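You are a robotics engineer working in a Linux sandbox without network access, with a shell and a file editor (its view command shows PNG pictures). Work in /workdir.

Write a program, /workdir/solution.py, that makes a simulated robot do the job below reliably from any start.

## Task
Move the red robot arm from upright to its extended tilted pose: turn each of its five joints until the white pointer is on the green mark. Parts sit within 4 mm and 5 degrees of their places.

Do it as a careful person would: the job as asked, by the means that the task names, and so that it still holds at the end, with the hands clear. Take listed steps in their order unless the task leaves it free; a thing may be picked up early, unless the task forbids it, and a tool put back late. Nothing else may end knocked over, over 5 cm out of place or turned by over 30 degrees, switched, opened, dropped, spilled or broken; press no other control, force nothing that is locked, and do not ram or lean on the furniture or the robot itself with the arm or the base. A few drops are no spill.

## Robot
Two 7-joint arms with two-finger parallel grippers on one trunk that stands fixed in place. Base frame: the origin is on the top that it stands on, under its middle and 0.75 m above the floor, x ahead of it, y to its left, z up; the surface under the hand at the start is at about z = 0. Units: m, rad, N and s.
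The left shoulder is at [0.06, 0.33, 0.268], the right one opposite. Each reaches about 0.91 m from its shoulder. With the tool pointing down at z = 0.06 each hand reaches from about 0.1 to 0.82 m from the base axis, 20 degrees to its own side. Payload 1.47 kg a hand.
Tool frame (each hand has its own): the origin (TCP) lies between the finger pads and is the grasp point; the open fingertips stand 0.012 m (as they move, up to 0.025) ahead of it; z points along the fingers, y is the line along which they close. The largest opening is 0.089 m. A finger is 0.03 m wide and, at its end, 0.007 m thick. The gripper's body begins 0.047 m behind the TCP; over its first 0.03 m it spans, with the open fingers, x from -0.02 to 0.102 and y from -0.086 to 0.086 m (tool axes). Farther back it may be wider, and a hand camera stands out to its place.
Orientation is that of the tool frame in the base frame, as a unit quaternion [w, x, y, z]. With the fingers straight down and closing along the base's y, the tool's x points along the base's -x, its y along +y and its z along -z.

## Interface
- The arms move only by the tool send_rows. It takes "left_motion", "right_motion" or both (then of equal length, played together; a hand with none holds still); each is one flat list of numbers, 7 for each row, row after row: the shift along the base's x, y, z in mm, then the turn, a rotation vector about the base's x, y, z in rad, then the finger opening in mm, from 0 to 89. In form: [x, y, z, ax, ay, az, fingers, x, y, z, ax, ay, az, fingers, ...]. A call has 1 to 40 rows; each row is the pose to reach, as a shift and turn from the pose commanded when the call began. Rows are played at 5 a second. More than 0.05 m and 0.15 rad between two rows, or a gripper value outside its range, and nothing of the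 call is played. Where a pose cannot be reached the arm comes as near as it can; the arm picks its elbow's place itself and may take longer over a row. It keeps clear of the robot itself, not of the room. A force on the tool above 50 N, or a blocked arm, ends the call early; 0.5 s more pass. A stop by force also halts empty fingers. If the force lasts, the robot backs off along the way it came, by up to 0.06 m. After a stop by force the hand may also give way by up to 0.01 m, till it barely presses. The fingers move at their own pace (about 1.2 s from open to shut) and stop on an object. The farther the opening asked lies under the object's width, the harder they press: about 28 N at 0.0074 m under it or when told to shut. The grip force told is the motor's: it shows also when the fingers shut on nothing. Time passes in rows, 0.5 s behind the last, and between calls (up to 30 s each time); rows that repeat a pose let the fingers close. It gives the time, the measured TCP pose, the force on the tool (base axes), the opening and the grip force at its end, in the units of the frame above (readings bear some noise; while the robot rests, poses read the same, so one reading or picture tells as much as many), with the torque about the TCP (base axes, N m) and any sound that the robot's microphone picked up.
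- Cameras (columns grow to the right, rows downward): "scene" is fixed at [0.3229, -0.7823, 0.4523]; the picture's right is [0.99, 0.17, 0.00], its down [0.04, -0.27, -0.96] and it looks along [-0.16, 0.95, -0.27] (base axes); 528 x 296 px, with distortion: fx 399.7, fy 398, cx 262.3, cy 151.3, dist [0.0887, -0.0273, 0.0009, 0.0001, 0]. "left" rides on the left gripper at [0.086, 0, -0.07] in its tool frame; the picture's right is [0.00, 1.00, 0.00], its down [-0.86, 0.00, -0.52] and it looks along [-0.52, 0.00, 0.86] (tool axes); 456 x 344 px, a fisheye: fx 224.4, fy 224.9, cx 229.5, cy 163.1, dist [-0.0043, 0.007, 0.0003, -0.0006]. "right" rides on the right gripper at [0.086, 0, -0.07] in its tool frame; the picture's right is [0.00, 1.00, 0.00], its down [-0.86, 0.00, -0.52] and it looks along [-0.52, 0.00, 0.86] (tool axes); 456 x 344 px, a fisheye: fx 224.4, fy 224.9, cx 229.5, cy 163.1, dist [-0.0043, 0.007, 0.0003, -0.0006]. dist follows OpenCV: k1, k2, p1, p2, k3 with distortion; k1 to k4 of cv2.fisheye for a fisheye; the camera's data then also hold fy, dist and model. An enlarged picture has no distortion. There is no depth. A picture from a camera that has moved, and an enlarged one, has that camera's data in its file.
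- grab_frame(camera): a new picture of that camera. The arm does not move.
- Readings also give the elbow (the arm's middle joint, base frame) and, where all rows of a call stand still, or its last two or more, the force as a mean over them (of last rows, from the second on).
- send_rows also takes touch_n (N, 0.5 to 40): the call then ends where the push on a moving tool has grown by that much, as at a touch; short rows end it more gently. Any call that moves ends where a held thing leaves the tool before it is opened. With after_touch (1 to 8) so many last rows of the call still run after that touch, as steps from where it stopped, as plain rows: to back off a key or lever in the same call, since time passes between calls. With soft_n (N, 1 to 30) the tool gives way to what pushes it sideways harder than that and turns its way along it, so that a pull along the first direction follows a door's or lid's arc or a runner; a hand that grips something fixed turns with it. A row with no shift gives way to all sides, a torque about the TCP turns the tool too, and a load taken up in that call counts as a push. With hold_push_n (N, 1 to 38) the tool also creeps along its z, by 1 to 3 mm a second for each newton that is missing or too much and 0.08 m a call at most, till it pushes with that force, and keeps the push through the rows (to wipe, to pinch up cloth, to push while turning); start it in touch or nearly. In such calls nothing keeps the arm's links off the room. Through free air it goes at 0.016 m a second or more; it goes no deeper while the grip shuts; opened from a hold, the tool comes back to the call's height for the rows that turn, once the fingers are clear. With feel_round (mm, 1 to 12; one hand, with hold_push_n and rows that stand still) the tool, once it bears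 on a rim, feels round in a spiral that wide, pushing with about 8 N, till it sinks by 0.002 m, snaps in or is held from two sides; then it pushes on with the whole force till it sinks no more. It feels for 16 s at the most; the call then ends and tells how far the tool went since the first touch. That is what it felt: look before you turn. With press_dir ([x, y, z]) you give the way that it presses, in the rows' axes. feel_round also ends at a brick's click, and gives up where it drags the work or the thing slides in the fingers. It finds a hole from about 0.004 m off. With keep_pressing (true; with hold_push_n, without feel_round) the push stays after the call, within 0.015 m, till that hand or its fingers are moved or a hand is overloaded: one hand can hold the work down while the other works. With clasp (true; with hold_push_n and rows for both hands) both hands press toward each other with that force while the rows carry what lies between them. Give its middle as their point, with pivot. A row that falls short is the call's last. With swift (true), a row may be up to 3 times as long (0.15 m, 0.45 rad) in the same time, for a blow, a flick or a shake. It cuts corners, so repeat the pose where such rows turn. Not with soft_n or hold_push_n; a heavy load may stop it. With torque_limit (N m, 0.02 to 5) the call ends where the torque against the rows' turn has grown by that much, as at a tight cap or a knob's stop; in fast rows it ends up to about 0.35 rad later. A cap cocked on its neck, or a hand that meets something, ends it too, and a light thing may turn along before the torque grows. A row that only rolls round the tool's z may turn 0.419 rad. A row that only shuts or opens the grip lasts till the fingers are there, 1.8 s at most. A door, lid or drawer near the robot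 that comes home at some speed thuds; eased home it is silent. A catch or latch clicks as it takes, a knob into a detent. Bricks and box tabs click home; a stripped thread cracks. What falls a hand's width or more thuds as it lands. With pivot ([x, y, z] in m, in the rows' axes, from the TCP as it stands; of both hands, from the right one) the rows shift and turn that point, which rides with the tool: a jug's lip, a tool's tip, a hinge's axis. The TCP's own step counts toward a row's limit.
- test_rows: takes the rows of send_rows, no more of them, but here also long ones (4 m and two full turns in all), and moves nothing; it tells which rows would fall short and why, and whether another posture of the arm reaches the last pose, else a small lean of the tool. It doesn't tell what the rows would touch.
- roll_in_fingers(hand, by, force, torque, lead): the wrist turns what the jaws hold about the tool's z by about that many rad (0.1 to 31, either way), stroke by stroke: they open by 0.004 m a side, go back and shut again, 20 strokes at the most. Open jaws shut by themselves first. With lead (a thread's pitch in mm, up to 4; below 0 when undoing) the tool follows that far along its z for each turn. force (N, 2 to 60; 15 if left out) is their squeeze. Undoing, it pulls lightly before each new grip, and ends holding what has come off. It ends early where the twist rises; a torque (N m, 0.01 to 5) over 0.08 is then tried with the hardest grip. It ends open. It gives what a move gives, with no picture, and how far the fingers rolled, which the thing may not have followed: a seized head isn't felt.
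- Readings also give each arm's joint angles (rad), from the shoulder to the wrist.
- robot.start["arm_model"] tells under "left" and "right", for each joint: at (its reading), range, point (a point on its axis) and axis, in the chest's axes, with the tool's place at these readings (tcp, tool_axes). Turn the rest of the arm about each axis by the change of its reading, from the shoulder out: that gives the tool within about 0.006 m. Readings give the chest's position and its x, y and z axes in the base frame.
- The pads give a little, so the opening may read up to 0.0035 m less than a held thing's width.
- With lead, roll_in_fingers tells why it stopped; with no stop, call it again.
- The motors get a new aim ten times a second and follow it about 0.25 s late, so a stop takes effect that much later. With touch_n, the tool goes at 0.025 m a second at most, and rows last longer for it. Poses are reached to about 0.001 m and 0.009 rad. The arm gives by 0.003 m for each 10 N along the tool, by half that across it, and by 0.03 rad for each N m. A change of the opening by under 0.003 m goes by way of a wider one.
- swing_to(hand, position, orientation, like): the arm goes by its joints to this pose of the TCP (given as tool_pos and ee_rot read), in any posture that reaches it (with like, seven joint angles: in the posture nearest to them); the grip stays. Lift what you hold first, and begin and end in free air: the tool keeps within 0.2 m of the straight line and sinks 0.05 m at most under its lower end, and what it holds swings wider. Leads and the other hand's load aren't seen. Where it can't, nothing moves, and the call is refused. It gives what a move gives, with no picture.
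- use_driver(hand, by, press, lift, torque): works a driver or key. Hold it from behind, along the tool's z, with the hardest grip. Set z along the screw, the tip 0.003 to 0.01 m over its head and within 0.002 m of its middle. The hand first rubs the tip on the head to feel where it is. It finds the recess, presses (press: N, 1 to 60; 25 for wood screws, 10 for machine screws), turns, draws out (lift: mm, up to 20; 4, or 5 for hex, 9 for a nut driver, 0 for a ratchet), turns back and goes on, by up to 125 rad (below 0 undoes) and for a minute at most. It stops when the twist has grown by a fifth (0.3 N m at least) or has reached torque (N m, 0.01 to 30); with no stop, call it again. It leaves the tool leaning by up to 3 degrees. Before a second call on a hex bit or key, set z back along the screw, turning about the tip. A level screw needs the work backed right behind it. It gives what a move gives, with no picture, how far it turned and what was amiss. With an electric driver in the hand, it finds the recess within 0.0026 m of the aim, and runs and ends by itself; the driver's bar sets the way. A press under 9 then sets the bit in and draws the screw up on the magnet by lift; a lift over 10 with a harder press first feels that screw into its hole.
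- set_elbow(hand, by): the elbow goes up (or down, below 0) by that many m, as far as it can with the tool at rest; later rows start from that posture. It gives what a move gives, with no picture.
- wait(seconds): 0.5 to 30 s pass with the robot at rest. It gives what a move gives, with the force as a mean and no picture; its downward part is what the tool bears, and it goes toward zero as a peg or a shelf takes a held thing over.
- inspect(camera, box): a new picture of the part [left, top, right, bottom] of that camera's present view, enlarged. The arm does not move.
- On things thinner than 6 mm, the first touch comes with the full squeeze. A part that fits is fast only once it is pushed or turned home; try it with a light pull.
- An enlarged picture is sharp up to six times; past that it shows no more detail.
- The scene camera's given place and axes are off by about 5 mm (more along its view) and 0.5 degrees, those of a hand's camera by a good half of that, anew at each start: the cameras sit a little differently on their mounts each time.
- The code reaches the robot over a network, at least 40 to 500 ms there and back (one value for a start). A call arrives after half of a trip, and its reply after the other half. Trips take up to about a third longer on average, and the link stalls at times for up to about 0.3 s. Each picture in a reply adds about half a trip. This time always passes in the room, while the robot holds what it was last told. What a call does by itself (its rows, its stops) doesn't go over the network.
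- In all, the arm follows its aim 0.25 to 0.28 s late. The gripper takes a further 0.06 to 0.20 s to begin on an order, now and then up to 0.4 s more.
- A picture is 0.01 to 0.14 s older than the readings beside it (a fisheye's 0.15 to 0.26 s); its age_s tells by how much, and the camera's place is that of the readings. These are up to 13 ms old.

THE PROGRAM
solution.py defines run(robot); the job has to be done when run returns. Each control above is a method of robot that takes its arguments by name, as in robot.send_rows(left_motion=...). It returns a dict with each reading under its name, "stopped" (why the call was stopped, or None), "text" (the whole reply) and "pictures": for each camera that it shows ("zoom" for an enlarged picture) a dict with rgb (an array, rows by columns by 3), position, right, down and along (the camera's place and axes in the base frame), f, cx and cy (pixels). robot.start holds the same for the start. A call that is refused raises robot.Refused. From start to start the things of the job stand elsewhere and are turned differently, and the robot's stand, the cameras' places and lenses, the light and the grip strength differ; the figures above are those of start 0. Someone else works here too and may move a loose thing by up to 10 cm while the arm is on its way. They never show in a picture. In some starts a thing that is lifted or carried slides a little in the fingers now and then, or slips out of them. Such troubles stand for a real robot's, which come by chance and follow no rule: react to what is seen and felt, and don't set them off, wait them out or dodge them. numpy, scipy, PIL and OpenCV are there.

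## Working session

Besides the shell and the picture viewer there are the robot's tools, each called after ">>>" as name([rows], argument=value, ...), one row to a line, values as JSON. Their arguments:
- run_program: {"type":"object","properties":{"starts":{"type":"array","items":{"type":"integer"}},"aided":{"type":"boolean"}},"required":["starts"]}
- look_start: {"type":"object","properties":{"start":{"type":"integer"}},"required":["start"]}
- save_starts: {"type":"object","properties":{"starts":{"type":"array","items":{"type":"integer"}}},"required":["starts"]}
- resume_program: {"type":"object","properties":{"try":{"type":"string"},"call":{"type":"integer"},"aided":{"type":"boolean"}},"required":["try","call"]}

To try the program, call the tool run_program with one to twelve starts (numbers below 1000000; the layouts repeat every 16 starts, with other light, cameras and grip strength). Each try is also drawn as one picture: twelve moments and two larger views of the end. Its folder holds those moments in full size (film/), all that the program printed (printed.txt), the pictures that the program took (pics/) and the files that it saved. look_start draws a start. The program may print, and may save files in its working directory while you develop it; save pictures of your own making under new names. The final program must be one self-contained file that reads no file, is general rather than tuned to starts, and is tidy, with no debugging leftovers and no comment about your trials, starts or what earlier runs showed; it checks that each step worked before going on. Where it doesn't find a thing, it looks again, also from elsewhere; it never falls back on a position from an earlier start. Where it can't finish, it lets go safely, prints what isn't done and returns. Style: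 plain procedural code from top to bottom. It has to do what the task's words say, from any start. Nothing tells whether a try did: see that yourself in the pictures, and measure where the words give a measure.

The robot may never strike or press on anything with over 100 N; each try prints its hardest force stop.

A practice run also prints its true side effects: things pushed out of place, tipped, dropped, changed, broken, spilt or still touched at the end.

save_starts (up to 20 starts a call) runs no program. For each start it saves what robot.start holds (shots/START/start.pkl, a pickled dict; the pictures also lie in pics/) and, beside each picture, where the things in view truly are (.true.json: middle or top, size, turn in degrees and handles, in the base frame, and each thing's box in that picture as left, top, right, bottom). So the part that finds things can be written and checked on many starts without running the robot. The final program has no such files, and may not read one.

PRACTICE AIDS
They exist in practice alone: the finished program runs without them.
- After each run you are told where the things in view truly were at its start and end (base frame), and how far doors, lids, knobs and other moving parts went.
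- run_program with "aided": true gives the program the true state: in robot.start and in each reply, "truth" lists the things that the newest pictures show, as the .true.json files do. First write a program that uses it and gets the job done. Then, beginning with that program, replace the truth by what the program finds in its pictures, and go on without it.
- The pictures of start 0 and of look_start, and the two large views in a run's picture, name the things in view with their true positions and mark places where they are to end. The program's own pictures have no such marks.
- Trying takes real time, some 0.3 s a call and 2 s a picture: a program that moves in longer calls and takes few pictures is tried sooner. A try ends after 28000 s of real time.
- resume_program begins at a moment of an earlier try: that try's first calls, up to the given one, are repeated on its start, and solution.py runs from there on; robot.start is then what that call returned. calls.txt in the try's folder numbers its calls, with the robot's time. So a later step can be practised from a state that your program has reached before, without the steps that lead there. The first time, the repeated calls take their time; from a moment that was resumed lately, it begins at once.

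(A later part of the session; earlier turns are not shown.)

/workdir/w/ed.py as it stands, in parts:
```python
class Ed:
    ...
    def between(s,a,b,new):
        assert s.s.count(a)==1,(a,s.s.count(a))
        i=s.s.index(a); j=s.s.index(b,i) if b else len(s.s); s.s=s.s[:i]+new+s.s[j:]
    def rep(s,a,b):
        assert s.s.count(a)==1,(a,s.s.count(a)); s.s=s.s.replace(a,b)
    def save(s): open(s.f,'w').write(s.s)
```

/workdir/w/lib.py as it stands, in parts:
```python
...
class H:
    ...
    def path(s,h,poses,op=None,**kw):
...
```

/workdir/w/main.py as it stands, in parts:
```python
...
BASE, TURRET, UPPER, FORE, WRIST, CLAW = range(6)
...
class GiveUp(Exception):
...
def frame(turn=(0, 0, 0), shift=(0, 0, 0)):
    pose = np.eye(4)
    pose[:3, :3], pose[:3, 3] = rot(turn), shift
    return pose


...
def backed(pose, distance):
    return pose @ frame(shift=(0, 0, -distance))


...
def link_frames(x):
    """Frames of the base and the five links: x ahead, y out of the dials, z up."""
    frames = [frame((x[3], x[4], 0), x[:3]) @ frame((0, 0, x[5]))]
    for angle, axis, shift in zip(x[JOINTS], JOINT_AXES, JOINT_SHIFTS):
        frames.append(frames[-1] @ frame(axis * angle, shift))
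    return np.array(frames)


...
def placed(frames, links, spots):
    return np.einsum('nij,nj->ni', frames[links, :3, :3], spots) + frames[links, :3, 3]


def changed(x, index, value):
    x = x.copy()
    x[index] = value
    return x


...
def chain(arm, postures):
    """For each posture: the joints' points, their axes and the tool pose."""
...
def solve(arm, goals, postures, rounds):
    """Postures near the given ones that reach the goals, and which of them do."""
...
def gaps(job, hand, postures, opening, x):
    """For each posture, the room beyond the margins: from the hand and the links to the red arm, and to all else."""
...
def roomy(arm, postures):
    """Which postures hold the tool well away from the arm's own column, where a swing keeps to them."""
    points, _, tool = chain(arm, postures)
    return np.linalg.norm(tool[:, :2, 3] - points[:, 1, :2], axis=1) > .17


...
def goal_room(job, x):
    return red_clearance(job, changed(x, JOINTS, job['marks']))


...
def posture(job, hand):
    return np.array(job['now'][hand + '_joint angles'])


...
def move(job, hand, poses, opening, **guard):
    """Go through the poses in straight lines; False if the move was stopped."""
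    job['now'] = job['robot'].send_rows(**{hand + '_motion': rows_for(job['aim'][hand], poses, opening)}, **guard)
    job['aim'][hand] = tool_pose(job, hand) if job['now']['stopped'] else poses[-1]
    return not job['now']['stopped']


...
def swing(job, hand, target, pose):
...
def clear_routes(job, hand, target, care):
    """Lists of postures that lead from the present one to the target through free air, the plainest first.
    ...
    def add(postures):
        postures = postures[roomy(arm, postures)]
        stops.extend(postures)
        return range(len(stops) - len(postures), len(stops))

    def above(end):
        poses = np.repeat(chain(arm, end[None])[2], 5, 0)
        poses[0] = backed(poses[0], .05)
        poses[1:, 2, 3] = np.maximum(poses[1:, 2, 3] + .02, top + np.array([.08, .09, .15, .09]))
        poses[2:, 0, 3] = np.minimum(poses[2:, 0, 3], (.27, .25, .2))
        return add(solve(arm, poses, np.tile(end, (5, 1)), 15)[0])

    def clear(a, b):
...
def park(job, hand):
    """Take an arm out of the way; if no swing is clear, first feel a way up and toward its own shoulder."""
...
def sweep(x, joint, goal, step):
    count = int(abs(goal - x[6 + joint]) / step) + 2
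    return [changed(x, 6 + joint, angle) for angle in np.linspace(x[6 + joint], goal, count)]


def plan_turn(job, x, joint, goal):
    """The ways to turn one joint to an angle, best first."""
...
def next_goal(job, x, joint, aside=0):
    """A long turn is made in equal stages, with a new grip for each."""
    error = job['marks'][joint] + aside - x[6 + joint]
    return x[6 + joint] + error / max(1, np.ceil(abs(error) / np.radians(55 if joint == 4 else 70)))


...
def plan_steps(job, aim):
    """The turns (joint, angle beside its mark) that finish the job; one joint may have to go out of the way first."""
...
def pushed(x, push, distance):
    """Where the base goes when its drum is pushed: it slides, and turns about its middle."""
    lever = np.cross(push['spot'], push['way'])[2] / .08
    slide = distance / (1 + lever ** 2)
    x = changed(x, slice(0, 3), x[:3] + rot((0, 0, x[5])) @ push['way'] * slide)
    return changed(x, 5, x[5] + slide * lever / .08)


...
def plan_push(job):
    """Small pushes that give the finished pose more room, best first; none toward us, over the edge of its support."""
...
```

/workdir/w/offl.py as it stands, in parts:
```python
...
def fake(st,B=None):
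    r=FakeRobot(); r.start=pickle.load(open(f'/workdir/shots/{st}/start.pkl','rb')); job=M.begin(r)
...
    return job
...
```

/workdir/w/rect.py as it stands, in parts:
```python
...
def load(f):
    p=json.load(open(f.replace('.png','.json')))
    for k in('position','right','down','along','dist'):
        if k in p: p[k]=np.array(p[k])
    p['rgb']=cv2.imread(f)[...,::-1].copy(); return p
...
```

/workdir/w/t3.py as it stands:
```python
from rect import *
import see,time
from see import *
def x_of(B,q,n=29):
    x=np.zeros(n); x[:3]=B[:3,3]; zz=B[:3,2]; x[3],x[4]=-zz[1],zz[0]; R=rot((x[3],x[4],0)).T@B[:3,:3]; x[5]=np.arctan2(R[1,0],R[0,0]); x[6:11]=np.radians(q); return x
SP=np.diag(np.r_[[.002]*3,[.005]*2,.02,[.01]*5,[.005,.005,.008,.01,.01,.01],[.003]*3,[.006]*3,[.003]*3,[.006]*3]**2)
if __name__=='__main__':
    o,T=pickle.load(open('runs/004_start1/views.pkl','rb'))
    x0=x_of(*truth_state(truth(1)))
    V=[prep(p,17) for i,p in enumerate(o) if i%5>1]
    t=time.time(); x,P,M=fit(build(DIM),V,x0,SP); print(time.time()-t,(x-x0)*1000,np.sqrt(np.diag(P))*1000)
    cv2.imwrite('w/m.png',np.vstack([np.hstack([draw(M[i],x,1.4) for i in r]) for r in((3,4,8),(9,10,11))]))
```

View /workdir/runs/012_start4/film.png

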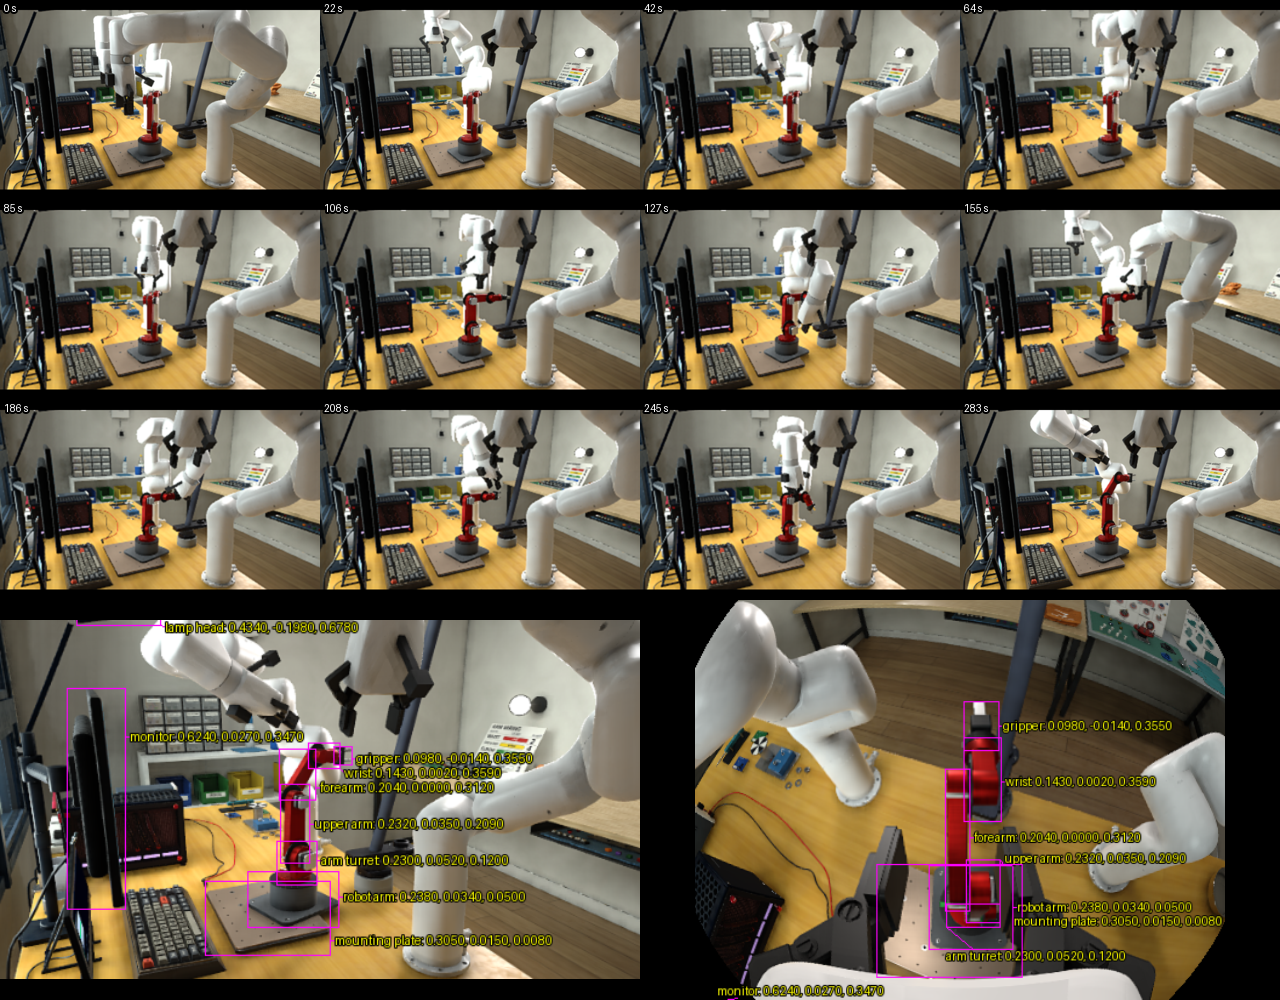

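```bash
cd /workdir; cat w/offl.py; cat w/ed.py; cat > w/t14.py <<'E'
import sys; sys.path.insert(0,'/workdir/w')
import numpy as np, main as M
from offl import fake
np.set_printoptions(precision=3,suppress=True,linewidth=200)
E
grep -n "#144\|#143" runs/012_start4/log.txt; ls runs/012_start4; tail -12 runs/012_start4/calls.txt | cut -c1-200
```

```text
from rect import *
import main as M, time
from t3 import x_of
class FakeRobot: pass
def fake(st,B=None):
    r=FakeRobot(); r.start=pickle.load(open(f'/workdir/shots/{st}/start.pkl','rb')); job=M.begin(r)
    job['x']=x_of(*truth_state(truth(st)),29); job['marks']=np.radians([0,-35,50,-55,90]); job['glimpsed'][:]=True
    for h in M.HANDS: job['now'][h+'_joint angles']=M.PARK; job['parked'][h]=M.changed(M.PARK,0,1.)
    return job
if __name__=='__main__':
    for st in map(int,sys.argv[1:]) if sys.argv[1:] else range(16):
        job=fake(st); x=job['x']
        t=time.time(); print(st,'room %.0f'%(1000*M.goal_room(job,x)),end=' ')
        if M.goal_room(job,x)<M.ROOM: x[6]=0
        for _ in range(3):
            if M.goal_room(job,x)<M.ROOM:
                ops=list(M.plan_push(job)); x0=x
                for p in ops[:4]: a=M.pushed(x,p,p['distance']); print('\n   push',p['hand'],p['spot'],'%.3f'%p['distance'],p['twist'],p['lean'],p['flip']>0,'r%.0f'%(1000*p['room']),(a-x)[:2]*1000,'%.1f'%np.degrees(a[5]-x[5]),'room %.0f'%(1000*M.goal_room(job,a)),end=' ')
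                if ops: p=ops[0]; x=job['x']=M.pushed(x,p,p['distance']); job['pushed']+=x-x0
        try: o=[j for j,a in M.plan_steps(job,M.AIM)]
        except M.GiveUp: o=None
        print(o,'%.1fs'%(time.time()-t),end=' ')
        for j in o or []:
            g=M.next_goal(job,x,j); op=M.plan_turn(job,x,j,g); x=M.changed(x,6+j,g); print('| %d:%s%d n%d c%.1f r%.0f'%(j,op[0]['hand'][0],op[0]['link'],len(op),op[0]['cost'],op[0]['room']*1000),end=' ')
        print(flush=True)
class Ed:
    def __init__(s,f='/workdir/w/main.py'): s.f=f; s.s=open(f).read()
    def between(s,a,b,new):
        assert s.s.count(a)==1,(a,s.s.count(a))
        i=s.s.index(a); j=s.s.index(b,i) if b else len(s.s); s.s=s.s[:i]+new+s.s[j:]
    def rep(s,a,b):
        assert s.s.count(a)==1,(a,s.s.count(a)); s.s=s.s.replace(a,b)
    def save(s): open(s.f,'w').write(s.s)
124:   #143 t251 send_rows right [0.2059, -0.0003, 0.3205] F[0.3, 0.2, 0.3] open 0.0437 q[ 0.7  0.3  0.1  1.6  0.5  2.2 -2.6] rows 1  
125:   #144 t254 send_rows right [0.2542, 0.018, 0.3512] F[0.4, -1.3, 0.2] open 0.0437 q[ 0.7  0.5  0.1  1.3  0.5  2.3 -2.5] rows 3  
calls.txt
film
film.png
log.pkl
log.txt
pics
printed.txt
solution.py
144 254.0 s send_rows
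145 255.3 s wait
146 255.6 s grab_frame
147 256.1 s inspect
148 256.6 s inspect
149 257.1 s inspect
150 265.5 s send_rows
151 269.8 s send_rows
152 273.1 s send_rows
153 276.5 s send_rows
154 279.8 s send_rows
155 283.2 s send_rows
```

```bash
cd /workdir; cat >> w/t14.py <<'E'
job=fake(4); x=job['x']; x[:3]=[.2401,.0342,.0149]; x[3:6]=np.radians([-.1,-1.6,198.4]); x[6:11]=np.radians([1.7,-1.3,51.6,-53.3,91.4])
arm=job['arms']['right']; job['parked'].pop('right'); job['now']['right_opening']=.0437
q=np.array([0.7,0.5,0.1,1.3,0.5,2.3,-2.5]); T=M.chain(arm,q[None])[2]; T[0,:3,3]=[.2542,.018,.3512]; q=M.solve(arm,T,q[None],10)[0][0]; print(q)
job['now']['right_joint angles']=q
for t in np.linspace(0,1,15):
    p=q+(M.PARK-q)*t; pts,_,tool=M.chain(arm,p[None]); print('%.2f'%t,M.gaps(job,'right',p[None],.0437,x)[0],tool[0,:3,3],pts[0,4],pts[0,3])
for care in (1,.6,.3,0): print(care,[len(r) for r in M.clear_routes(job,'right',M.PARK,care)][:10])
E
python w/t14.py
```

```text
[ 0.693  0.493  0.101  1.248  0.522  2.355 -2.466]
0.00 [0.026 0.1   0.028] [0.254 0.018 0.351] [0.448 0.038 0.521] [ 0.199 -0.208  0.501]
0.07 [0.031 0.1   0.03 ] [0.252 0.    0.373] [0.424 0.019 0.565] [ 0.175 -0.225  0.521]
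0.14 [ 0.042  0.1   -0.011] [ 0.251 -0.02   0.395] [ 0.4   -0.005  0.606] [ 0.151 -0.244  0.538]
0.21 [ 0.057  0.1   -0.048] [ 0.249 -0.044  0.417] [ 0.374 -0.034  0.643] [ 0.127 -0.266  0.551]
0.29 [ 0.083  0.1   -0.07 ] [ 0.247 -0.069  0.438] [ 0.349 -0.066  0.675] [ 0.103 -0.29   0.56 ]
0.36 [ 0.1    0.1   -0.056] [ 0.244 -0.097  0.457] [ 0.323 -0.103  0.703] [ 0.081 -0.316  0.565]
0.43 [ 0.126  0.1   -0.056] [ 0.242 -0.128  0.474] [ 0.299 -0.143  0.726] [ 0.059 -0.344  0.565]
0.50 [ 0.14   0.1   -0.045] [ 0.24  -0.16   0.488] [ 0.276 -0.186  0.743] [ 0.039 -0.372  0.562]
0.57 [ 0.14   0.1   -0.026] [ 0.238 -0.193  0.499] [ 0.255 -0.231  0.754] [ 0.022 -0.402  0.554]
0.64 [ 0.14   0.1   -0.009] [ 0.237 -0.228  0.505] [ 0.236 -0.277  0.759] [ 0.006 -0.432  0.543]
0.71 [0.14  0.1   0.005] [ 0.236 -0.262  0.507] [ 0.22  -0.324  0.757] [-0.007 -0.461  0.527]
0.79 [0.14  0.1   0.017] [ 0.237 -0.296  0.504] [ 0.208 -0.37   0.75 ] [-0.017 -0.489  0.508]
0.86 [0.14  0.1   0.025] [ 0.24  -0.328  0.497] [ 0.198 -0.415  0.737] [-0.024 -0.516  0.485]
0.93 [0.14 0.1  0.03] [ 0.244 -0.357  0.485] [ 0.193 -0.458  0.718] [-0.029 -0.541  0.459]
1.00 [0.14  0.1   0.032] [ 0.25  -0.384  0.47 ] [ 0.191 -0.497  0.694] [-0.03  -0.563  0.43 ]
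1 []
0.6 []
0.3 []
0 []
```

```bash
cd /workdir/w; cat > e6.py <<'E'
from ed import Ed
e=Ed()
e.between("    def above(end):","    def clear(a, b):",'''    def above(end):
        tool = chain(arm, end[None])[2][0]
        poses = [backed(tool, .05)]
        for pose, (height, ahead) in itertools.product((tool, straightened(tool)), ((.08, 1), (.09, .27), (.15, .25), (.09, .2))):
            poses.append(moved_to(pose, (min(tool[0, 3], ahead), tool[1, 3], max(tool[2, 3] + .02, top + height))))
        return add(solve(arm, np.array(poses), np.tile(end, (len(poses), 1)), 15)[0])

''')
e.rep('''def difference(a, b):''','''def moved_to(pose, place):
    return changed(pose, (slice(3), 3), place)


def straightened(pose):
    """The pose turned by the shortest way so that its z points straight down."""
    axis = np.cross(pose[:3, 2], (0, 0, -1))
    turn = axis / (np.linalg.norm(axis) + 1e-9) * np.arccos(np.clip(-pose[2, 2], -1, 1))
    return moved_to(frame(turn) @ pose, pose[:3, 3])


def difference(a, b):''')
e.rep('''def changed(x, index, value):
    x = x.copy()
    x[index] = value
    return x


''','')
e.rep('''def rot(vector):''','''def changed(array, index, value):
    array = array.copy()
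    array[index] = value
    return array


def rot(vector):''')
e.rep('''            move(job, hand, [changed(job['aim'][hand], (slice(3), 3), higher)], job['now'][hand + '_opening'], touch_n=6)''',
'''            move(job, hand, [moved_to(straightened(job['aim'][hand]), higher)], job['now'][hand + '_opening'], touch_n=6)''')
e.rep('''changed(job['aim'][hand], (slice(3), 3), place) for place''','''moved_to(job['aim'][hand], place) for place''')
e.save()
E
python e6.py; cd ..; python w/t14.py | tail -4
cat > w/t15.py <<'E'
"routes between the ends of planned turns and the park"
import sys,time; sys.path.insert(0,'/workdir/w')
import numpy as np, main as M
from offl import fake
np.set_printoptions(precision=2,suppress=True,linewidth=200)
def route(job,hand,q0,q1,op):
    job['now'][hand+'_joint angles']=q0; job['now'][hand+'_opening']=op; t=time.time()
    for n,care in enumerate((1,1,.6,.6,.3,0)):
        r=next(M.clear_routes(job,hand,q1,care),None)
        if r: return '%d'%len(r)+('' if n==0 else '@%d'%n)+('' if time.time()-t<3 else '(%.0fs)'%(time.time()-t))
    return 'NONE'
def end_of(job,x,j,g,o):
    arm=job['arms'][o['hand']]; q=o['posture'][None]
    held=[M.link_frames(s)[o['link']]@o['grip'] for s in M.sweep(x,j,g,.15)]
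    for p in held+[M.backed(held[-1],M.HOVER)]: q=M.solve(arm,p[None],q,5)[0]
    return q[0]
for st in map(int,sys.argv[1:]):
    job=fake(st); x=job['x']; print(st,end=': ')
    if M.goal_room(job,x)<M.ROOM:
        x[6]=0; p=next(M.plan_push(job)); x=job['x']=M.pushed(x,p,p['distance'])
    order=[j for j,a in M.plan_steps(job,M.AIM)]
    for j in order:
        job['x']=x; g=M.next_goal(job,x,j); ops=M.plan_turn(job,x,j,g); after=M.changed(x,6+j,g); print('| %d'%j,end=' ')
        for o in ops[:1]+ops[3:4]:
            job['x']=x; a=route(job,o['hand'],M.PARK,o['posture'],o['width']+.026)
            job['x']=after; b=route(job,o['hand'],end_of(job,x,j,g,o),M.PARK,o['width']+.026)
            print(o['hand'][0],a,b,end=', ',flush=True)
        x=after
    print()
E
(python w/t15.py 0 1 2 3 4 5 6 7 > /tmp/a.txt 2>&1 &  python w/t15.py 8 9 10 11 12 13 14 15 > /tmp/b.txt 2>&1; wait); cat /tmp/a.txt /tmp/b.txt
```

```text
1 []
0.6 []
0.3 []
0 []
0: | 4 r 2 2@2, l 2 4@1, | 4 l 2 2, l 2 2, | 0 r 1 1, l 2 3, | 3 r 1 2, l 4@3(10s) NONE, | 1 l 1 2, l 2 2, | 2 l 3 1, l 2 1, 
1: | 4 r 2 2, r 2 2, | 4 l 4 2, l 2 2, | 0 l 2 2, r 2 2, | 3 r 2 NONE, r 2 NONE, | 1 r 1 4, l 1 2@2, | 2 r 2@2(5s) 1, r 2@2(5s) 1, 
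2: | 4 l 2 4@4(4s), l 1 2@1, | 4 l 1 2, l 2 2@2, | 0 l 1 2, l 2 3, | 3 l 1 2, l 4 4, | 1 l 1 1, l 2 3(3s), | 2 l 2 2, l 2 2, 
3: | 4 r 1 2, r 2 4, | 4 l 2@2(4s) 1, l 2 1, | 0 l 1 1, r 1 1, | 3 l 1 2, l 1 2@3, | 1 l 1 2, l 1 2, | 2 l 2 1, l 2 1, 
4: | 4 l 1 1, l 1 1, | 4 r 1 1, r 4 3, | 3 l 2 2, r 2 4@1, | 2 l 1 NONE, l 1 NONE, | 1 l 1 1, l 1 1, 
5: | 4 r 2 4@2, r 2 2@4(6s), | 4 l 2 2, l 2 2, | 0 l 2 2, l 2 3, | 3 l 2 2, l 2 2, | 1 l 1 2, l 2 2(4s), | 2 l 2 2, l 2 2, 
6: | 4 r 3 2, r 2 3, | 4 l 4@2(5s) 2, r 2 2, | 0 l 1 2, r 1 1, | 3 l 1 2@5(3s), l 2 NONE, | 1 l 1 2, l 3 4@3(4s), | 2 r 2@2(5s) 1, r 2@2(6s) 1, 
7: | 4 r 1 2@5, r 1 2@5, | 4 l 1 1, l 1 2, | 0 l 1 1, l 1 1, | 3 l 1 2, l 1 2, | 1 l 1 1, l 1 1, | 2 l 1 1, l 1 1, 
8: | 4 r 2 2, l 2@1(3s) 4, | 4 l 2 2, l 2@1(4s) 2, | 0 l 1 1, l 2 1, | 3 l 1 2, l 1 2, | 1 l 1 2, l 1 3, | 2 l 2 1, l 4@1(6s) 2, 
9: | 4 l 2 2, l 2@1(5s) 2@2, | 4 l 2 2, l 3 2@3, | 0 l 1 1, r 2 2, | 3 l 1 2, l 1 2, | 1 l 1 2, l 1 2, | 2 l 2 1, l 2 1, 
10: | 4 l 1 4, r 1 2, | 4 l 1 1, l 4 4, | 0 l 1 1, l 1 1, | 3 l 1 2, l 1 2, | 1 l 1 1, l 1 1, | 2 l 1 2, l 1 1, 
11: | 4 r 1 1, r 1 1, | 4 r 4 1, l 2 1, | 0 r 1 1, r 2 2, | 3 l 1 2, l 1 2, | 1 l 1 2, r 1 2, | 2 r 2 1, l 2 1, 
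12: | 4 l 1 2, r 1 1, | 4 r 2 1, r 4 1, | 3 r 2@2(3s) 2, l 4 4@4(3s), | 1 l 1 1, l 1 1, | 2 l 2 1, l 2 1, 
13: | 4 r 2 2@5(3s), r 2 2@5(4s), | 4 l 2 2, l 2 2, | 0 l 2 2, l 2@2(6s) 2, | 3 l 3 4, l 1 2, | 1 l 2 2, l 1 1, | 2 l 2 2, l 2 2, 
14: | 4 r 2 2, r 2@1 2, | 4 r 2 1, r 2 1, | 0 r 1 1, l 2 2, | 3 r 1 2@1, r 2 2@2, | 1 r 1 2, r 1 2, | 2 r 2 1, r 2 1, 
15: | 4 l 1 4, l 1 4, | 4 r 2 2@4, l 2@1(5s) 4@2(4s), | 0 l 1 1, r 2 1, | 3 l 2 2, l 1 2, | 1 l 1 1, l 1 1, | 2 l 2 2, l 1 2, 
```

```bash
cd /workdir; grep -h "like-miss" runs/01[012]_*/log.txt | awk '{print $NF}' | sort -n | awk '{a[NR]=$1} END{print NR; for(p=50;p<=100;p+=5) printf "%d:%s ", p, a[int(NR*p/100)]; print ""}'; grep "like-miss" runs/01[012]_*/log.txt | awk '$NF+0>0.12' | sed 's/F\[[^]]*\]//; s/ \+/ /g' | cut -c6-170; python - <<'E'
import json,glob
for st in range(16):
    for f in sorted(glob.glob(f'/workdir/shots/{st}/pics/*.true.json')):
        d=json.load(open(f)); 
        for t in (d if isinstance(d,list) else d.get('things',[])):
            if 'lamp' in t['name']: print(st,{k:v for k,v in t.items() if k!='box'}); break
E
```

```text
334
50:0.04 55:0.05 60:0.06 65:0.06 70:0.07 75:0.09 80:0.11 85:0.34 90:0.87 95:0.87 100:3.16 
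010_start1/log.txt: #2 t9 swing_to left [0.2512, 0.3849, 0.4695] open 0.0887 q[ 0.7 -1. -0.5 1.9 -0.2 2. 1.9] like-miss 0.87 
010_start1/log.txt: #4 t19 swing_to right [0.251, -0.3846, 0.47] open 0.089 q[ 0.7 -1. -0.5 1.9 -0.2 2. 1.9] like-miss 0.87 
010_start1/log.txt: #23 t50 swing_to right [0.3864, 0.104, 0.3354] open 0.0704 q[ 1.1 0. -0.1 1.8 -0.1 1.1 0.5] like-miss 0.14 
010_start1/log.txt: #62 t101 swing_to right [0.2829, 0.0697, 0.3381] open 0.0472 q[ 1.2 -0.1 -0.1 1.8 -0. 1.4 0.6] like-miss 0.17 
010_start1/log.txt: #139 t202 swing_to right [0.2511, -0.3848, 0.4692] open 0.0437 q[ 0.7 -1. -0.5 1.9 -0.2 2. 1.9] like-miss 0.87 
010_start1/log.txt: #140 t203 swing_to right [0.2514, -0.3849, 0.4692] open 0.0437 q[ 1.3 -1.2 -0.5 1.9 -0.4 2.2 2.3] like-miss 0.34 
010_start1/log.txt: #142 t206 swing_to left [0.0507, 0.2842, 0.4664] open 0.0887 q[ 0.1 -1.3 -0.1 2.1 0.3 2.3 1.7] like-miss 0.48 
010_start1/log.txt: #151 t215 swing_to left [0.2512, 0.3846, 0.4689] open 0.0887 q[ 0.7 -1. -0.5 1.9 -0.2 2. 1.9] like-miss 0.87 
010_start1/log.txt: #152 t217 swing_to left [0.2508, 0.3839, 0.4693] open 0.0887 q[ 1.3 -1.2 -0.5 1.9 -0.4 2.2 2.3] like-miss 0.34 
010_start12/log.txt: #2 t9 swing_to right [0.2512, -0.3848, 0.4696] open 0.0887 q[ 0.7 -1. -0.5 1.9 -0.2 2. 1.9] like-miss 0.87 
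010_start12/log.txt: #4 t19 swing_to left [0.2509, 0.3844, 0.4693] open 0.089 q[ 0.7 -1. -0.5 1.9 -0.2 2. 1.9] like-miss 0.87 
010_start12/log.txt: #124 t250 swing_to left [0.2507, 0.3849, 0.4693] open 0.0 q[ 0.7 -1. -0.5 1.9 -0.2 2. 1.9] like-miss 0.87 
010_start12/log.txt: #125 t251 swing_to left [0.2508, 0.384, 0.47] open 0.0 q[ 1.3 -1.2 -0.5 1.9 -0.4 2.2 2.3] like-miss 0.34 
010_start14/log.txt: #2 t6 swing_to right [0.2515, -0.3848, 0.4692] open 0.0887 q[ 0.7 -1. -0.5 1.9 -0.2 2. 1.9] like-miss 0.87 
010_start14/log.txt: #4 t17 swing_to left [0.2511, 0.3846, 0.4695] open 0.0888 q[ 0.7 -1. -0.5 1.9 -0.2 2. 1.9] like-miss 0.86 
010_start14/log.txt: #156 t194 swing_to right [0.2505, -0.3845, 0.4693] open 0.0468 q[ 0.7 -1. -0.5 1.9 -0.2 2. 1.9] like-miss 0.87 
010_start14/log.txt: #157 t196 swing_to right [0.2505, -0.3839, 0.4698] open 0.0468 q[ 1.3 -1.2 -0.5 1.9 -0.4 2.2 2.3] like-miss 0.34 
010_start14/log.txt: #177 t223 swing_to left [0.2508, 0.3848, 0.4695] open 0.0471 q[ 0.7 -1. -0.5 1.9 -0.2 2. 1.9] like-miss 0.87 
010_start14/log.txt: #178 t224 swing_to left [0.2508, 0.3848, 0.4697] open 0.0471 q[ 1.3 -1.2 -0.5 1.9 -0.4 2.2 2.3] like-miss 0.34 
010_start14/log.txt: #265 t323 swing_to right [0.2511, -0.3837, 0.4695] open 0.0887 q[ 0.7 -1. -0.5 1.9 -0.2 2. 1.9] like-miss 0.87 
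010_start14/log.txt: #266 t325 swing_to right [0.251, -0.3849, 0.4696] open 0.0887 q[ 1.3 -1.2 -0.5 1.9 -0.4 2.2 2.3] like-miss 0.34 
010_start4/log.txt: #2 t9 swing_to left [0.2516, 0.3847, 0.4691] open 0.089 q[ 0.7 -1. -0.5 1.9 -0.2 2. 1.9] like-miss 0.87 
010_start4/log.txt: #4 t20 swing_to right [0.2507, -0.3843, 0.4693] open 0.0888 q[ 0.7 -1. -0.5 1.9 -0.2 2. 1.9] like-miss 0.87 
010_start4/log.txt: #83 t151 swing_to right [0.2512, -0.3852, 0.4699] open 0.0002 q[ 0.7 -1. -0.5 1.9 -0.2 2. 1.9] like-miss 0.87 
010_start4/log.txt: #84 t153 swing_to right [0.2513, -0.3845, 0.4693] open 0.0002 q[ 1.3 -1.2 -0.5 1.9 -0.4 2.2 2.3] like-miss 0.34 
010_start4/log.txt: #86 t157 swing_to left [0.0389, 0.3038, 0.4738] open 0.0 q[ 1.1 -1.2 0.1 2. 0.1 2.3 2.2] like-miss 0.61 
010_start4/log.txt: #102 t186 swing_to left [0.2508, 0.3851, 0.4698] open 0.0 q[ 0.7 -1. -0.5 1.9 -0.2 2. 1.9] like-miss 0.87 
010_start4/log.txt: #103 t188 swing_to left [0.2511, 0.3844, 0.4695] open 0.0 q[ 1.3 -1.2 -0.5 1.9 -0.4 2.2 2.3] like-miss 0.34 
010_start4/log.txt: #138 t250 swing_to right [0.2507, -0.3854, 0.4698] open 0.0002 q[ 0.7 -1. -0.5 1.9 -0.2 2. 1.9] like-miss 0.87 
010_start4/log.txt: #139 t252 swing_to right [0.2513, -0.3847, 0.4693] open 0.0002 q[ 1.3 -1.2 -0.5 1.9 -0.4 2.2 2.3] like-miss 0.34 
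010_start4/log.txt: #244 t412 swing_to left [0.2512, 0.3848, 0.4691] open 0.0888 q[ 0.7 -1. -0.5 1.9 -0.2 2. 1.9] like-miss 0.87 
010_start4/log.txt: #245 t414 swing_to left [0.2519, 0.3843, 0.4695] open 0.0888 q[ 1.3 -1.2 -0.5 1.9 -0.4 2.2 2.3] like-miss 0.34 
011_start12/log.txt: #2 t9 swing_to right [0.2511, -0.3845, 0.4692] open 0.0887 q[ 0.7 -1. -0.5 1.9 -0.2 2. 1.9] like-miss 0.87 
011_start12/log.txt: #4 t19 swing_to left [0.2511, 0.3844, 0.4694] open 0.089 q[ 0.7 -1. -0.5 1.9 -0.2 2. 1.9] like-miss 0.87 
011_start12/log.txt: #60 t118 swing_to left [0.2518, 0.3842, 0.4702] open 0.0002 q[ 0.7 -1. -0.5 1.9 -0.2 2. 1.9] like-miss 0.87 
011_start2/log.txt: #2 t9 swing_to left [0.2508, 0.3848, 0.4697] open 0.0888 q[ 0.7 -1. -0.5 1.9 -0.2 2. 1.9] like-miss 0.87 
011_start2/log.txt: #4 t20 swing_to right [0.2509, -0.3848, 0.4696] open 0.0888 q[ 0.7 -1. -0.5 1.9 -0.2 2. 1.9] like-miss 0.87 
011_start2/log.txt: #208 t270 swing_to left [0.2504, 0.3853, 0.4696] open 0.0886 q[ 0.7 -1. -0.5 1.9 -0.2 2. 1.9] like-miss 0.87 
011_start3/log.txt: #2 t8 swing_to left [0.2511, 0.3839, 0.4699] open 0.0887 q[ 0.7 -1. -0.5 1.9 -0.2 2. 1.9] like-miss 0.87 
011_start3/log.txt: #4 t19 swing_to right [0.2512, -0.385, 0.4694] open 0.0889 q[ 0.7 -1. -0.5 1.9 -0.2 2. 1.9] like-miss 0.87 
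011_start3/log.txt: #21 t52 swing_to left [0.2509, 0.3845, 0.4699] open 0.0887 q[ 1.3 -1.2 -0.5 1.9 -0.4 2.2 2.3] like-miss 0.34 
011_start3/log.txt: #24 t56 swing_to right [0.2509, -0.3845, 0.4696] open 0.07 q[ 1.3 -1.2 -0.5 1.9 -0.4 2.2 2.3] like-miss 0.34 
011_start3/log.txt: #44 t84 swing_to right [0.2516, -0.3839, 0.4697] open 0.0698 q[ 0.8 -1. -0.5 1.9 -0.2 2. 2. ] like-miss 0.77 
011_start3/log.txt: #164 t229 swing_to left [0.1762, 0.2456, 0.3839] open 0.0883 q[ 1.3 -1. -0.1 2.3 2.9 -1.4 0.3] like-miss 3.16 
011_start3/log.txt: #170 t238 swing_to left [-0.0778, 0.2941, 0.4132] open 0.0883 q[-0.7 -1.3 -0.5 2.1 -0.1 2.8 -0.3] like-miss 2.71 
011_start3/log.txt: #171 t242 swing_to left [0.2511, 0.3845, 0.4697] open 0.0883 q[ 1.3 -1.2 -0.5 1.9 -0.4 2.2 2.3] like-miss 0.34 
011_start4/log.txt: #2 t9 swing_to left [0.2513, 0.3843, 0.469] open 0.089 q[ 0.7 -1. -0.5 1.9 -0.2 2. 1.9] like-miss 0.87 
011_start4/log.txt: #4 t20 swing_to right [0.2512, -0.3849, 0.4693] open 0.0888 q[ 0.7 -1. -0.5 1.9 -0.2 2. 1.9] like-miss 0.87 
011_start4/log.txt: #135 t230 swing_to right [0.2512, -0.3848, 0.469] open 0.0 q[ 0.7 -1. -0.5 1.9 -0.2 2. 1.9] like-miss 0.87 
011_start4/log.txt: #158 t271 swing_to left [0.2513, 0.3844, 0.4698] open 0.0701 q[ 0.7 -1. -0.5 1.9 -0.2 2. 1.9] like-miss 0.87 
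011_start4/log.txt: #179 t302 swing_to right [0.2507, -0.385, 0.4694] open 0.0473 q[ 0.8 -1. -0.5 1.9 -0.2 2. 2. ] like-miss 0.79 
011_start4/log.txt: #221 t380 swing_to left [0.2513, 0.3847, 0.4701] open 0.0435 q[ 0.7 -1. -0.5 1.9 -0.2 2. 1.9] like-miss 0.86 
011_start4/log.txt: #282 t483 swing_to right [0.2509, -0.3848, 0.4687] open 0.0679 q[ 0.7 -1. -0.5 1.9 -0.2 2. 1.9] like-miss 0.87 
011_start4/log.txt: #340 t564 swing_to right [0.2512, -0.3848, 0.4702] open 0.0882 q[ 1.3 -1.2 -0.5 1.9 -0.4 2.1 2.3] like-miss 0.34 
011_start6/log.txt: #2 t9 swing_to left [0.2513, 0.3848, 0.4696] open 0.0886 q[ 1.3 -1.2 -0.5 1.9 -0.4 2.2 2.3] like-miss 0.34 
011_start6/log.txt: #4 t18 swing_to right [0.251, -0.385, 0.4694] open 0.0887 q[ 0.7 -1. -0.5 1.9 -0.2 2. 1.9] like-miss 0.87 
011_start6/log.txt: #85 t128 swing_to right [0.2509, -0.3845, 0.4699] open 0.0436 q[ 0.7 -1. -0.5 1.9 -0.2 2. 1.9] like-miss 0.87 
011_start6/log.txt: #98 t153 swing_to left [0.2515, 0.3847, 0.4695] open 0.07 q[ 0.7 -1. -0.5 1.9 -0.2 2. 1.9] like-miss 0.87 
012_start12/log.txt: #9 t30 swing_to left [0.1338, 0.1706, 0.5124] open 0.089 q[ 0.6 -1. -0.3 2.3 0.8 1.9 2. ] like-miss 0.56 
012_start6/log.txt: #28 t60 swing_to right [0.3159, 0.1617, 0.3358] open 0.0703 q[ 1.2 0. -0. 1.8 -0.1 1.1 0.2] like-miss 0.16 
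012_start6/log.txt: #68 t110 swing_to right [0.234, 0.0904, 0.3357] open 0.0473 q[ 1.3 -0.1 -0.1 1.8 -0. 1.4 0.3] like-miss 0.16 
```

```bash
cd /workdir/w; cp main.py main_v3.py; cat > e7.py <<'E'
from ed import Ed
e=Ed()
e.between("def clear_routes(job, hand, target, care):","def park(job, hand):",'''def postures_above(job, hand, end):
    """Postures that hold the tool back from where it is in this one, and over the red arm."""
    arm = job['arms'][hand]
    tool = chain(arm, end[None])[2][0]
    top = placed(link_frames(job['x']), [FORE, WRIST, CLAW], np.array([(0, 0, .03), (0, 0, .03), (.056, 0, 0)]))[:, 2].max()
    poses = [backed(tool, .05)]
    for pose in (tool, straightened(tool)):
        for height, ahead in ((.08, 1), (.09, .27), (.15, .25), (.09, .2)):
            poses.append(moved_to(pose, (min(tool[0, 3], ahead), tool[1, 3], max(tool[2, 3] + .02, top + height))))
    return solve(arm, np.array(poses), np.tile(end, (len(poses), 1)), 15)[0]


def clear_routes(job, hand, target, care):
    """Lists of postures that lead to the target through free air, found by growing a tree from either end.

    Away from its ends a route must leave more and more room; care, from 1 down to 0, tells how much.
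    """
    arm, opening, dice = job['arms'][hand], job['now'][hand + '_opening'], job['dice']
    ends = np.array([posture(job, hand), target])
    at_ends = np.minimum(gaps(job, hand, ends, opening, job['x']), .012)

    def apart(a, b):
        return abs((a - b) * [1, 1, 1, 1, .7, .7, .3]).max(-1)

    def clear_part(a, b):
        way = np.linspace(a, b, int(apart(a, b) / .04) + 3)
        wanted = (at_ends[:, None] + care * apart(way, ends[:, None])[..., None] * [.08, .08, .03]).min(0)
        wanted = np.minimum(wanted, care * np.array([.04, .04, .02]) - [0, 0, .008]) - .004
        return way[:np.r_[(gaps(job, hand, way, opening, job['x']) > wanted).all(1), False].argmin()]

    def clear(a, b):
        return (clear_part(a, b)[-1:] == b).sum() == len(b) and direct(arm, a, b)

    def shortened(route):
        if len(route) == 1:
            return []
        k = next((k for k in range(len(route) - 1, 1, -1) if clear(route[0], route[k])), 1)
        return [route[k]] + shortened(route[k:])

    if clear(*ends):
        yield [target]
    trees, aims = [[[end]] for end in ends], [list(postures_above(job, hand, end)) for end in ends]
    for side in (0, 1) * 90:
        near = trees[side][dice.integers(len(trees[side]))][-1]
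        aim = near + (ends[1 - side] - near) * dice.uniform(0, .6) + dice.normal(0, dice.uniform(.1, .4), 7)
        aim = aims[side].pop(0) if aims[side] else np.clip(aim, *arm['limits'].T)
        branch = min(trees[side], key=lambda branch: apart(branch[-1], aim) + .15 * len(branch))
        way = clear_part(branch[-1], aim)[2:]
        if len(way) and roomy(arm, way[-1:]) and direct(arm, branch[-1], way[-1]):
            trees[side].append(branch + [way[-1]])
            for other in sorted(trees[1 - side], key=lambda other: apart(other[-1], way[-1]) + .15 * len(other))[:2]:
                if clear(way[-1], other[-1]):
                    yield shortened((branch + [way[-1]] + other[::-1])[::1 - 2 * side])


def travel(job, hand, target, pose=None):
    """Swing an arm to a posture; where there is no route, or a swing goes otherwise than planned, try another."""
    failures = 0
    for care in (1, .8, .6, .6, .3, 0):
        route = next(itertools.islice(clear_routes(job, hand, target, care), failures, None), [])
        for stop in route:
            last = stop is route[-1]
            if not swing(job, hand, stop, pose if last and pose is not None else chain(job['arms'][hand], stop[None])[2][0]):
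                failures += 1
                break
            if last:
                return True
            if abs(posture(job, hand) - stop).max() > .25:
                break
    return False


''')
e.rep('''def red_clearance(job, x):''','''def direct(arm, a, b):
    """Whether a swing straight from one posture to another keeps the tool near the line between its ends."""
    way = chain(arm, np.linspace(a, b, 9))[2][:, :3, 3]
    astray = np.linalg.norm(way - np.linspace(way[0], way[-1], 9), axis=1).max()
    return astray < .17 and way[:, 2].min() > way[[0, -1], 2].min() - .04


def red_clearance(job, x):''')
e.save()
E
python e7.py; cd ..; sed -i 's/(1,1,.6,.6,.3,0)/(1,.8,.6,.6,.3,0)/' w/t15.py; sed -i 's/\[len(r) for r in M.clear_routes(job,.right.,M.PARK,care)\]\[:10\]/[len(r) for r in M.itertools.islice(M.clear_routes(job,"right",M.PARK,care),3)]/' w/t14.py; time python w/t14.py | tail -4;  (python w/t15.py 0 1 2 3 4 5 6 7 > /tmp/a.txt 2>&1 &  python w/t15.py 8 9 10 11 12 13 14 15 > /tmp/b.txt 2>&1; wait); cat /tmp/a.txt /tmp/b.txt
```

```text
1 [4, 4]
0.6 [4, 4, 4]
0.3 [2, 2, 2]
0 [4, 3, 3]
0: | 4 r 2 3, l 2 3, | 4 l 2 2, l 2 2, | 0 r 1 1, l 2 3, | 3 r 1 2, l 3 4, | 1 l 1 2, l 2 2, | 2 l 3 1, l 2 1, 
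1: | 4 r 2 3, r 2 3, | 4 l 3 2, l 2 2, | 0 l 2 2, r 2 2, | 3 r 2 4, r 2 6@1(5s), | 1 r 1 2, l 1 4, | 2 r 3 1, r 3 1, 
2: | 4 l 2 3, l 1 4, | 4 l 1 2, l 2 2, | 0 l 1 2, l 2 3, | 3 l 1 2, l 2 2, | 1 l 1 1, l 2 3, | 2 l 3 2, l 3 2, 
3: | 4 r 1 3, r 2 4, | 4 l 2 1, l 3 1, | 0 l 1 1, r 1 1, | 3 l 1 4, l 1 2, | 1 l 1 2, l 1 2, | 2 l 2 1, l 3 1, 
4: | 4 l 1 1, l 1 1, | 4 r 1 1, r 3 3, | 3 l 2 2, r 2 3, | 2 l 1 3, l 1 3@1(5s), | 1 l 1 1, l 1 1, 
5: | 4 r 2 3, r 2 3@1(5s), | 4 l 2 2, l 2 2, | 0 l 2 2, l 2 3, | 3 l 2 3, l 2 2, | 1 l 1 2, l 2 2, | 2 l 2 2, l 3 3, 
6: | 4 r 3 2, r 2 3, | 4 l 3 2, r 2 2, | 0 l 1 2, r 1 1, | 3 l 1 3, l 2 3@1(5s), | 1 l 1 2, l 3 4, | 2 r 4 1, r 3 1, 
7: | 4 r 1 3, r 1 3, | 4 l 1 1, l 1 2, | 0 l 1 1, l 1 1, | 3 l 1 2, l 1 2, | 1 l 1 1, l 1 1, | 2 l 1 1, l 1 1, 
8: | 4 r 2 3, l 3 3, | 4 l 2 2, l 3 2, | 0 l 1 1, l 2 1, | 3 l 1 3, l 1 2, | 1 l 1 3, l 1 3, | 2 l 2 1, l 5 3, 
9: | 4 l 2 2, l 3 3, | 4 l 2 2, l 3 2, | 0 l 1 1, r 2 2, | 3 l 1 2, l 1 2, | 1 l 1 2, l 1 2, | 2 l 3 1, l 2 1, 
10: | 4 l 1 3, r 1 2, | 4 l 1 1, l 3 3, | 0 l 1 1, l 1 1, | 3 l 1 2, l 1 2, | 1 l 1 1, l 1 1, | 2 l 1 2, l 1 1, 
11: | 4 r 1 1, r 1 1, | 4 r 3 1, l 2 1, | 0 r 1 1, r 2 2, | 3 l 1 4, l 1 3, | 1 l 1 2, r 1 3, | 2 r 2 1, l 2 1, 
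12: | 4 l 1 3, r 1 1, | 4 r 2 1, r 2 1, | 3 r 2 3, l 3 4, | 1 l 1 1, l 1 1, | 2 l 2 1, l 2 1, 
13: | 4 r 2 4@1(3s), r 2 3, | 4 l 2 2, l 2 2, | 0 l 2 2, l 2 2, | 3 l 3 3, l 1 2, | 1 l 2 2, l 1 1, | 2 l 3 3, l 2 2, 
14: | 4 r 2 2, r 3 2, | 4 r 2 1, r 2 1, | 0 r 1 1, l 2 3, | 3 r 1 4, r 2 2, | 1 r 1 2, r 1 2, | 2 r 4 1, r 3 1, 
15: | 4 l 1 3, l 1 3, | 4 r 2 3, l 2 4, | 0 l 1 1, r 2 1, | 3 l 2 2, l 1 2, | 1 l 1 1, l 1 1, | 2 l 2 2, l 1 2, 
real	0m12.821s
user	0m10.676s
sys	0m0.804s
```

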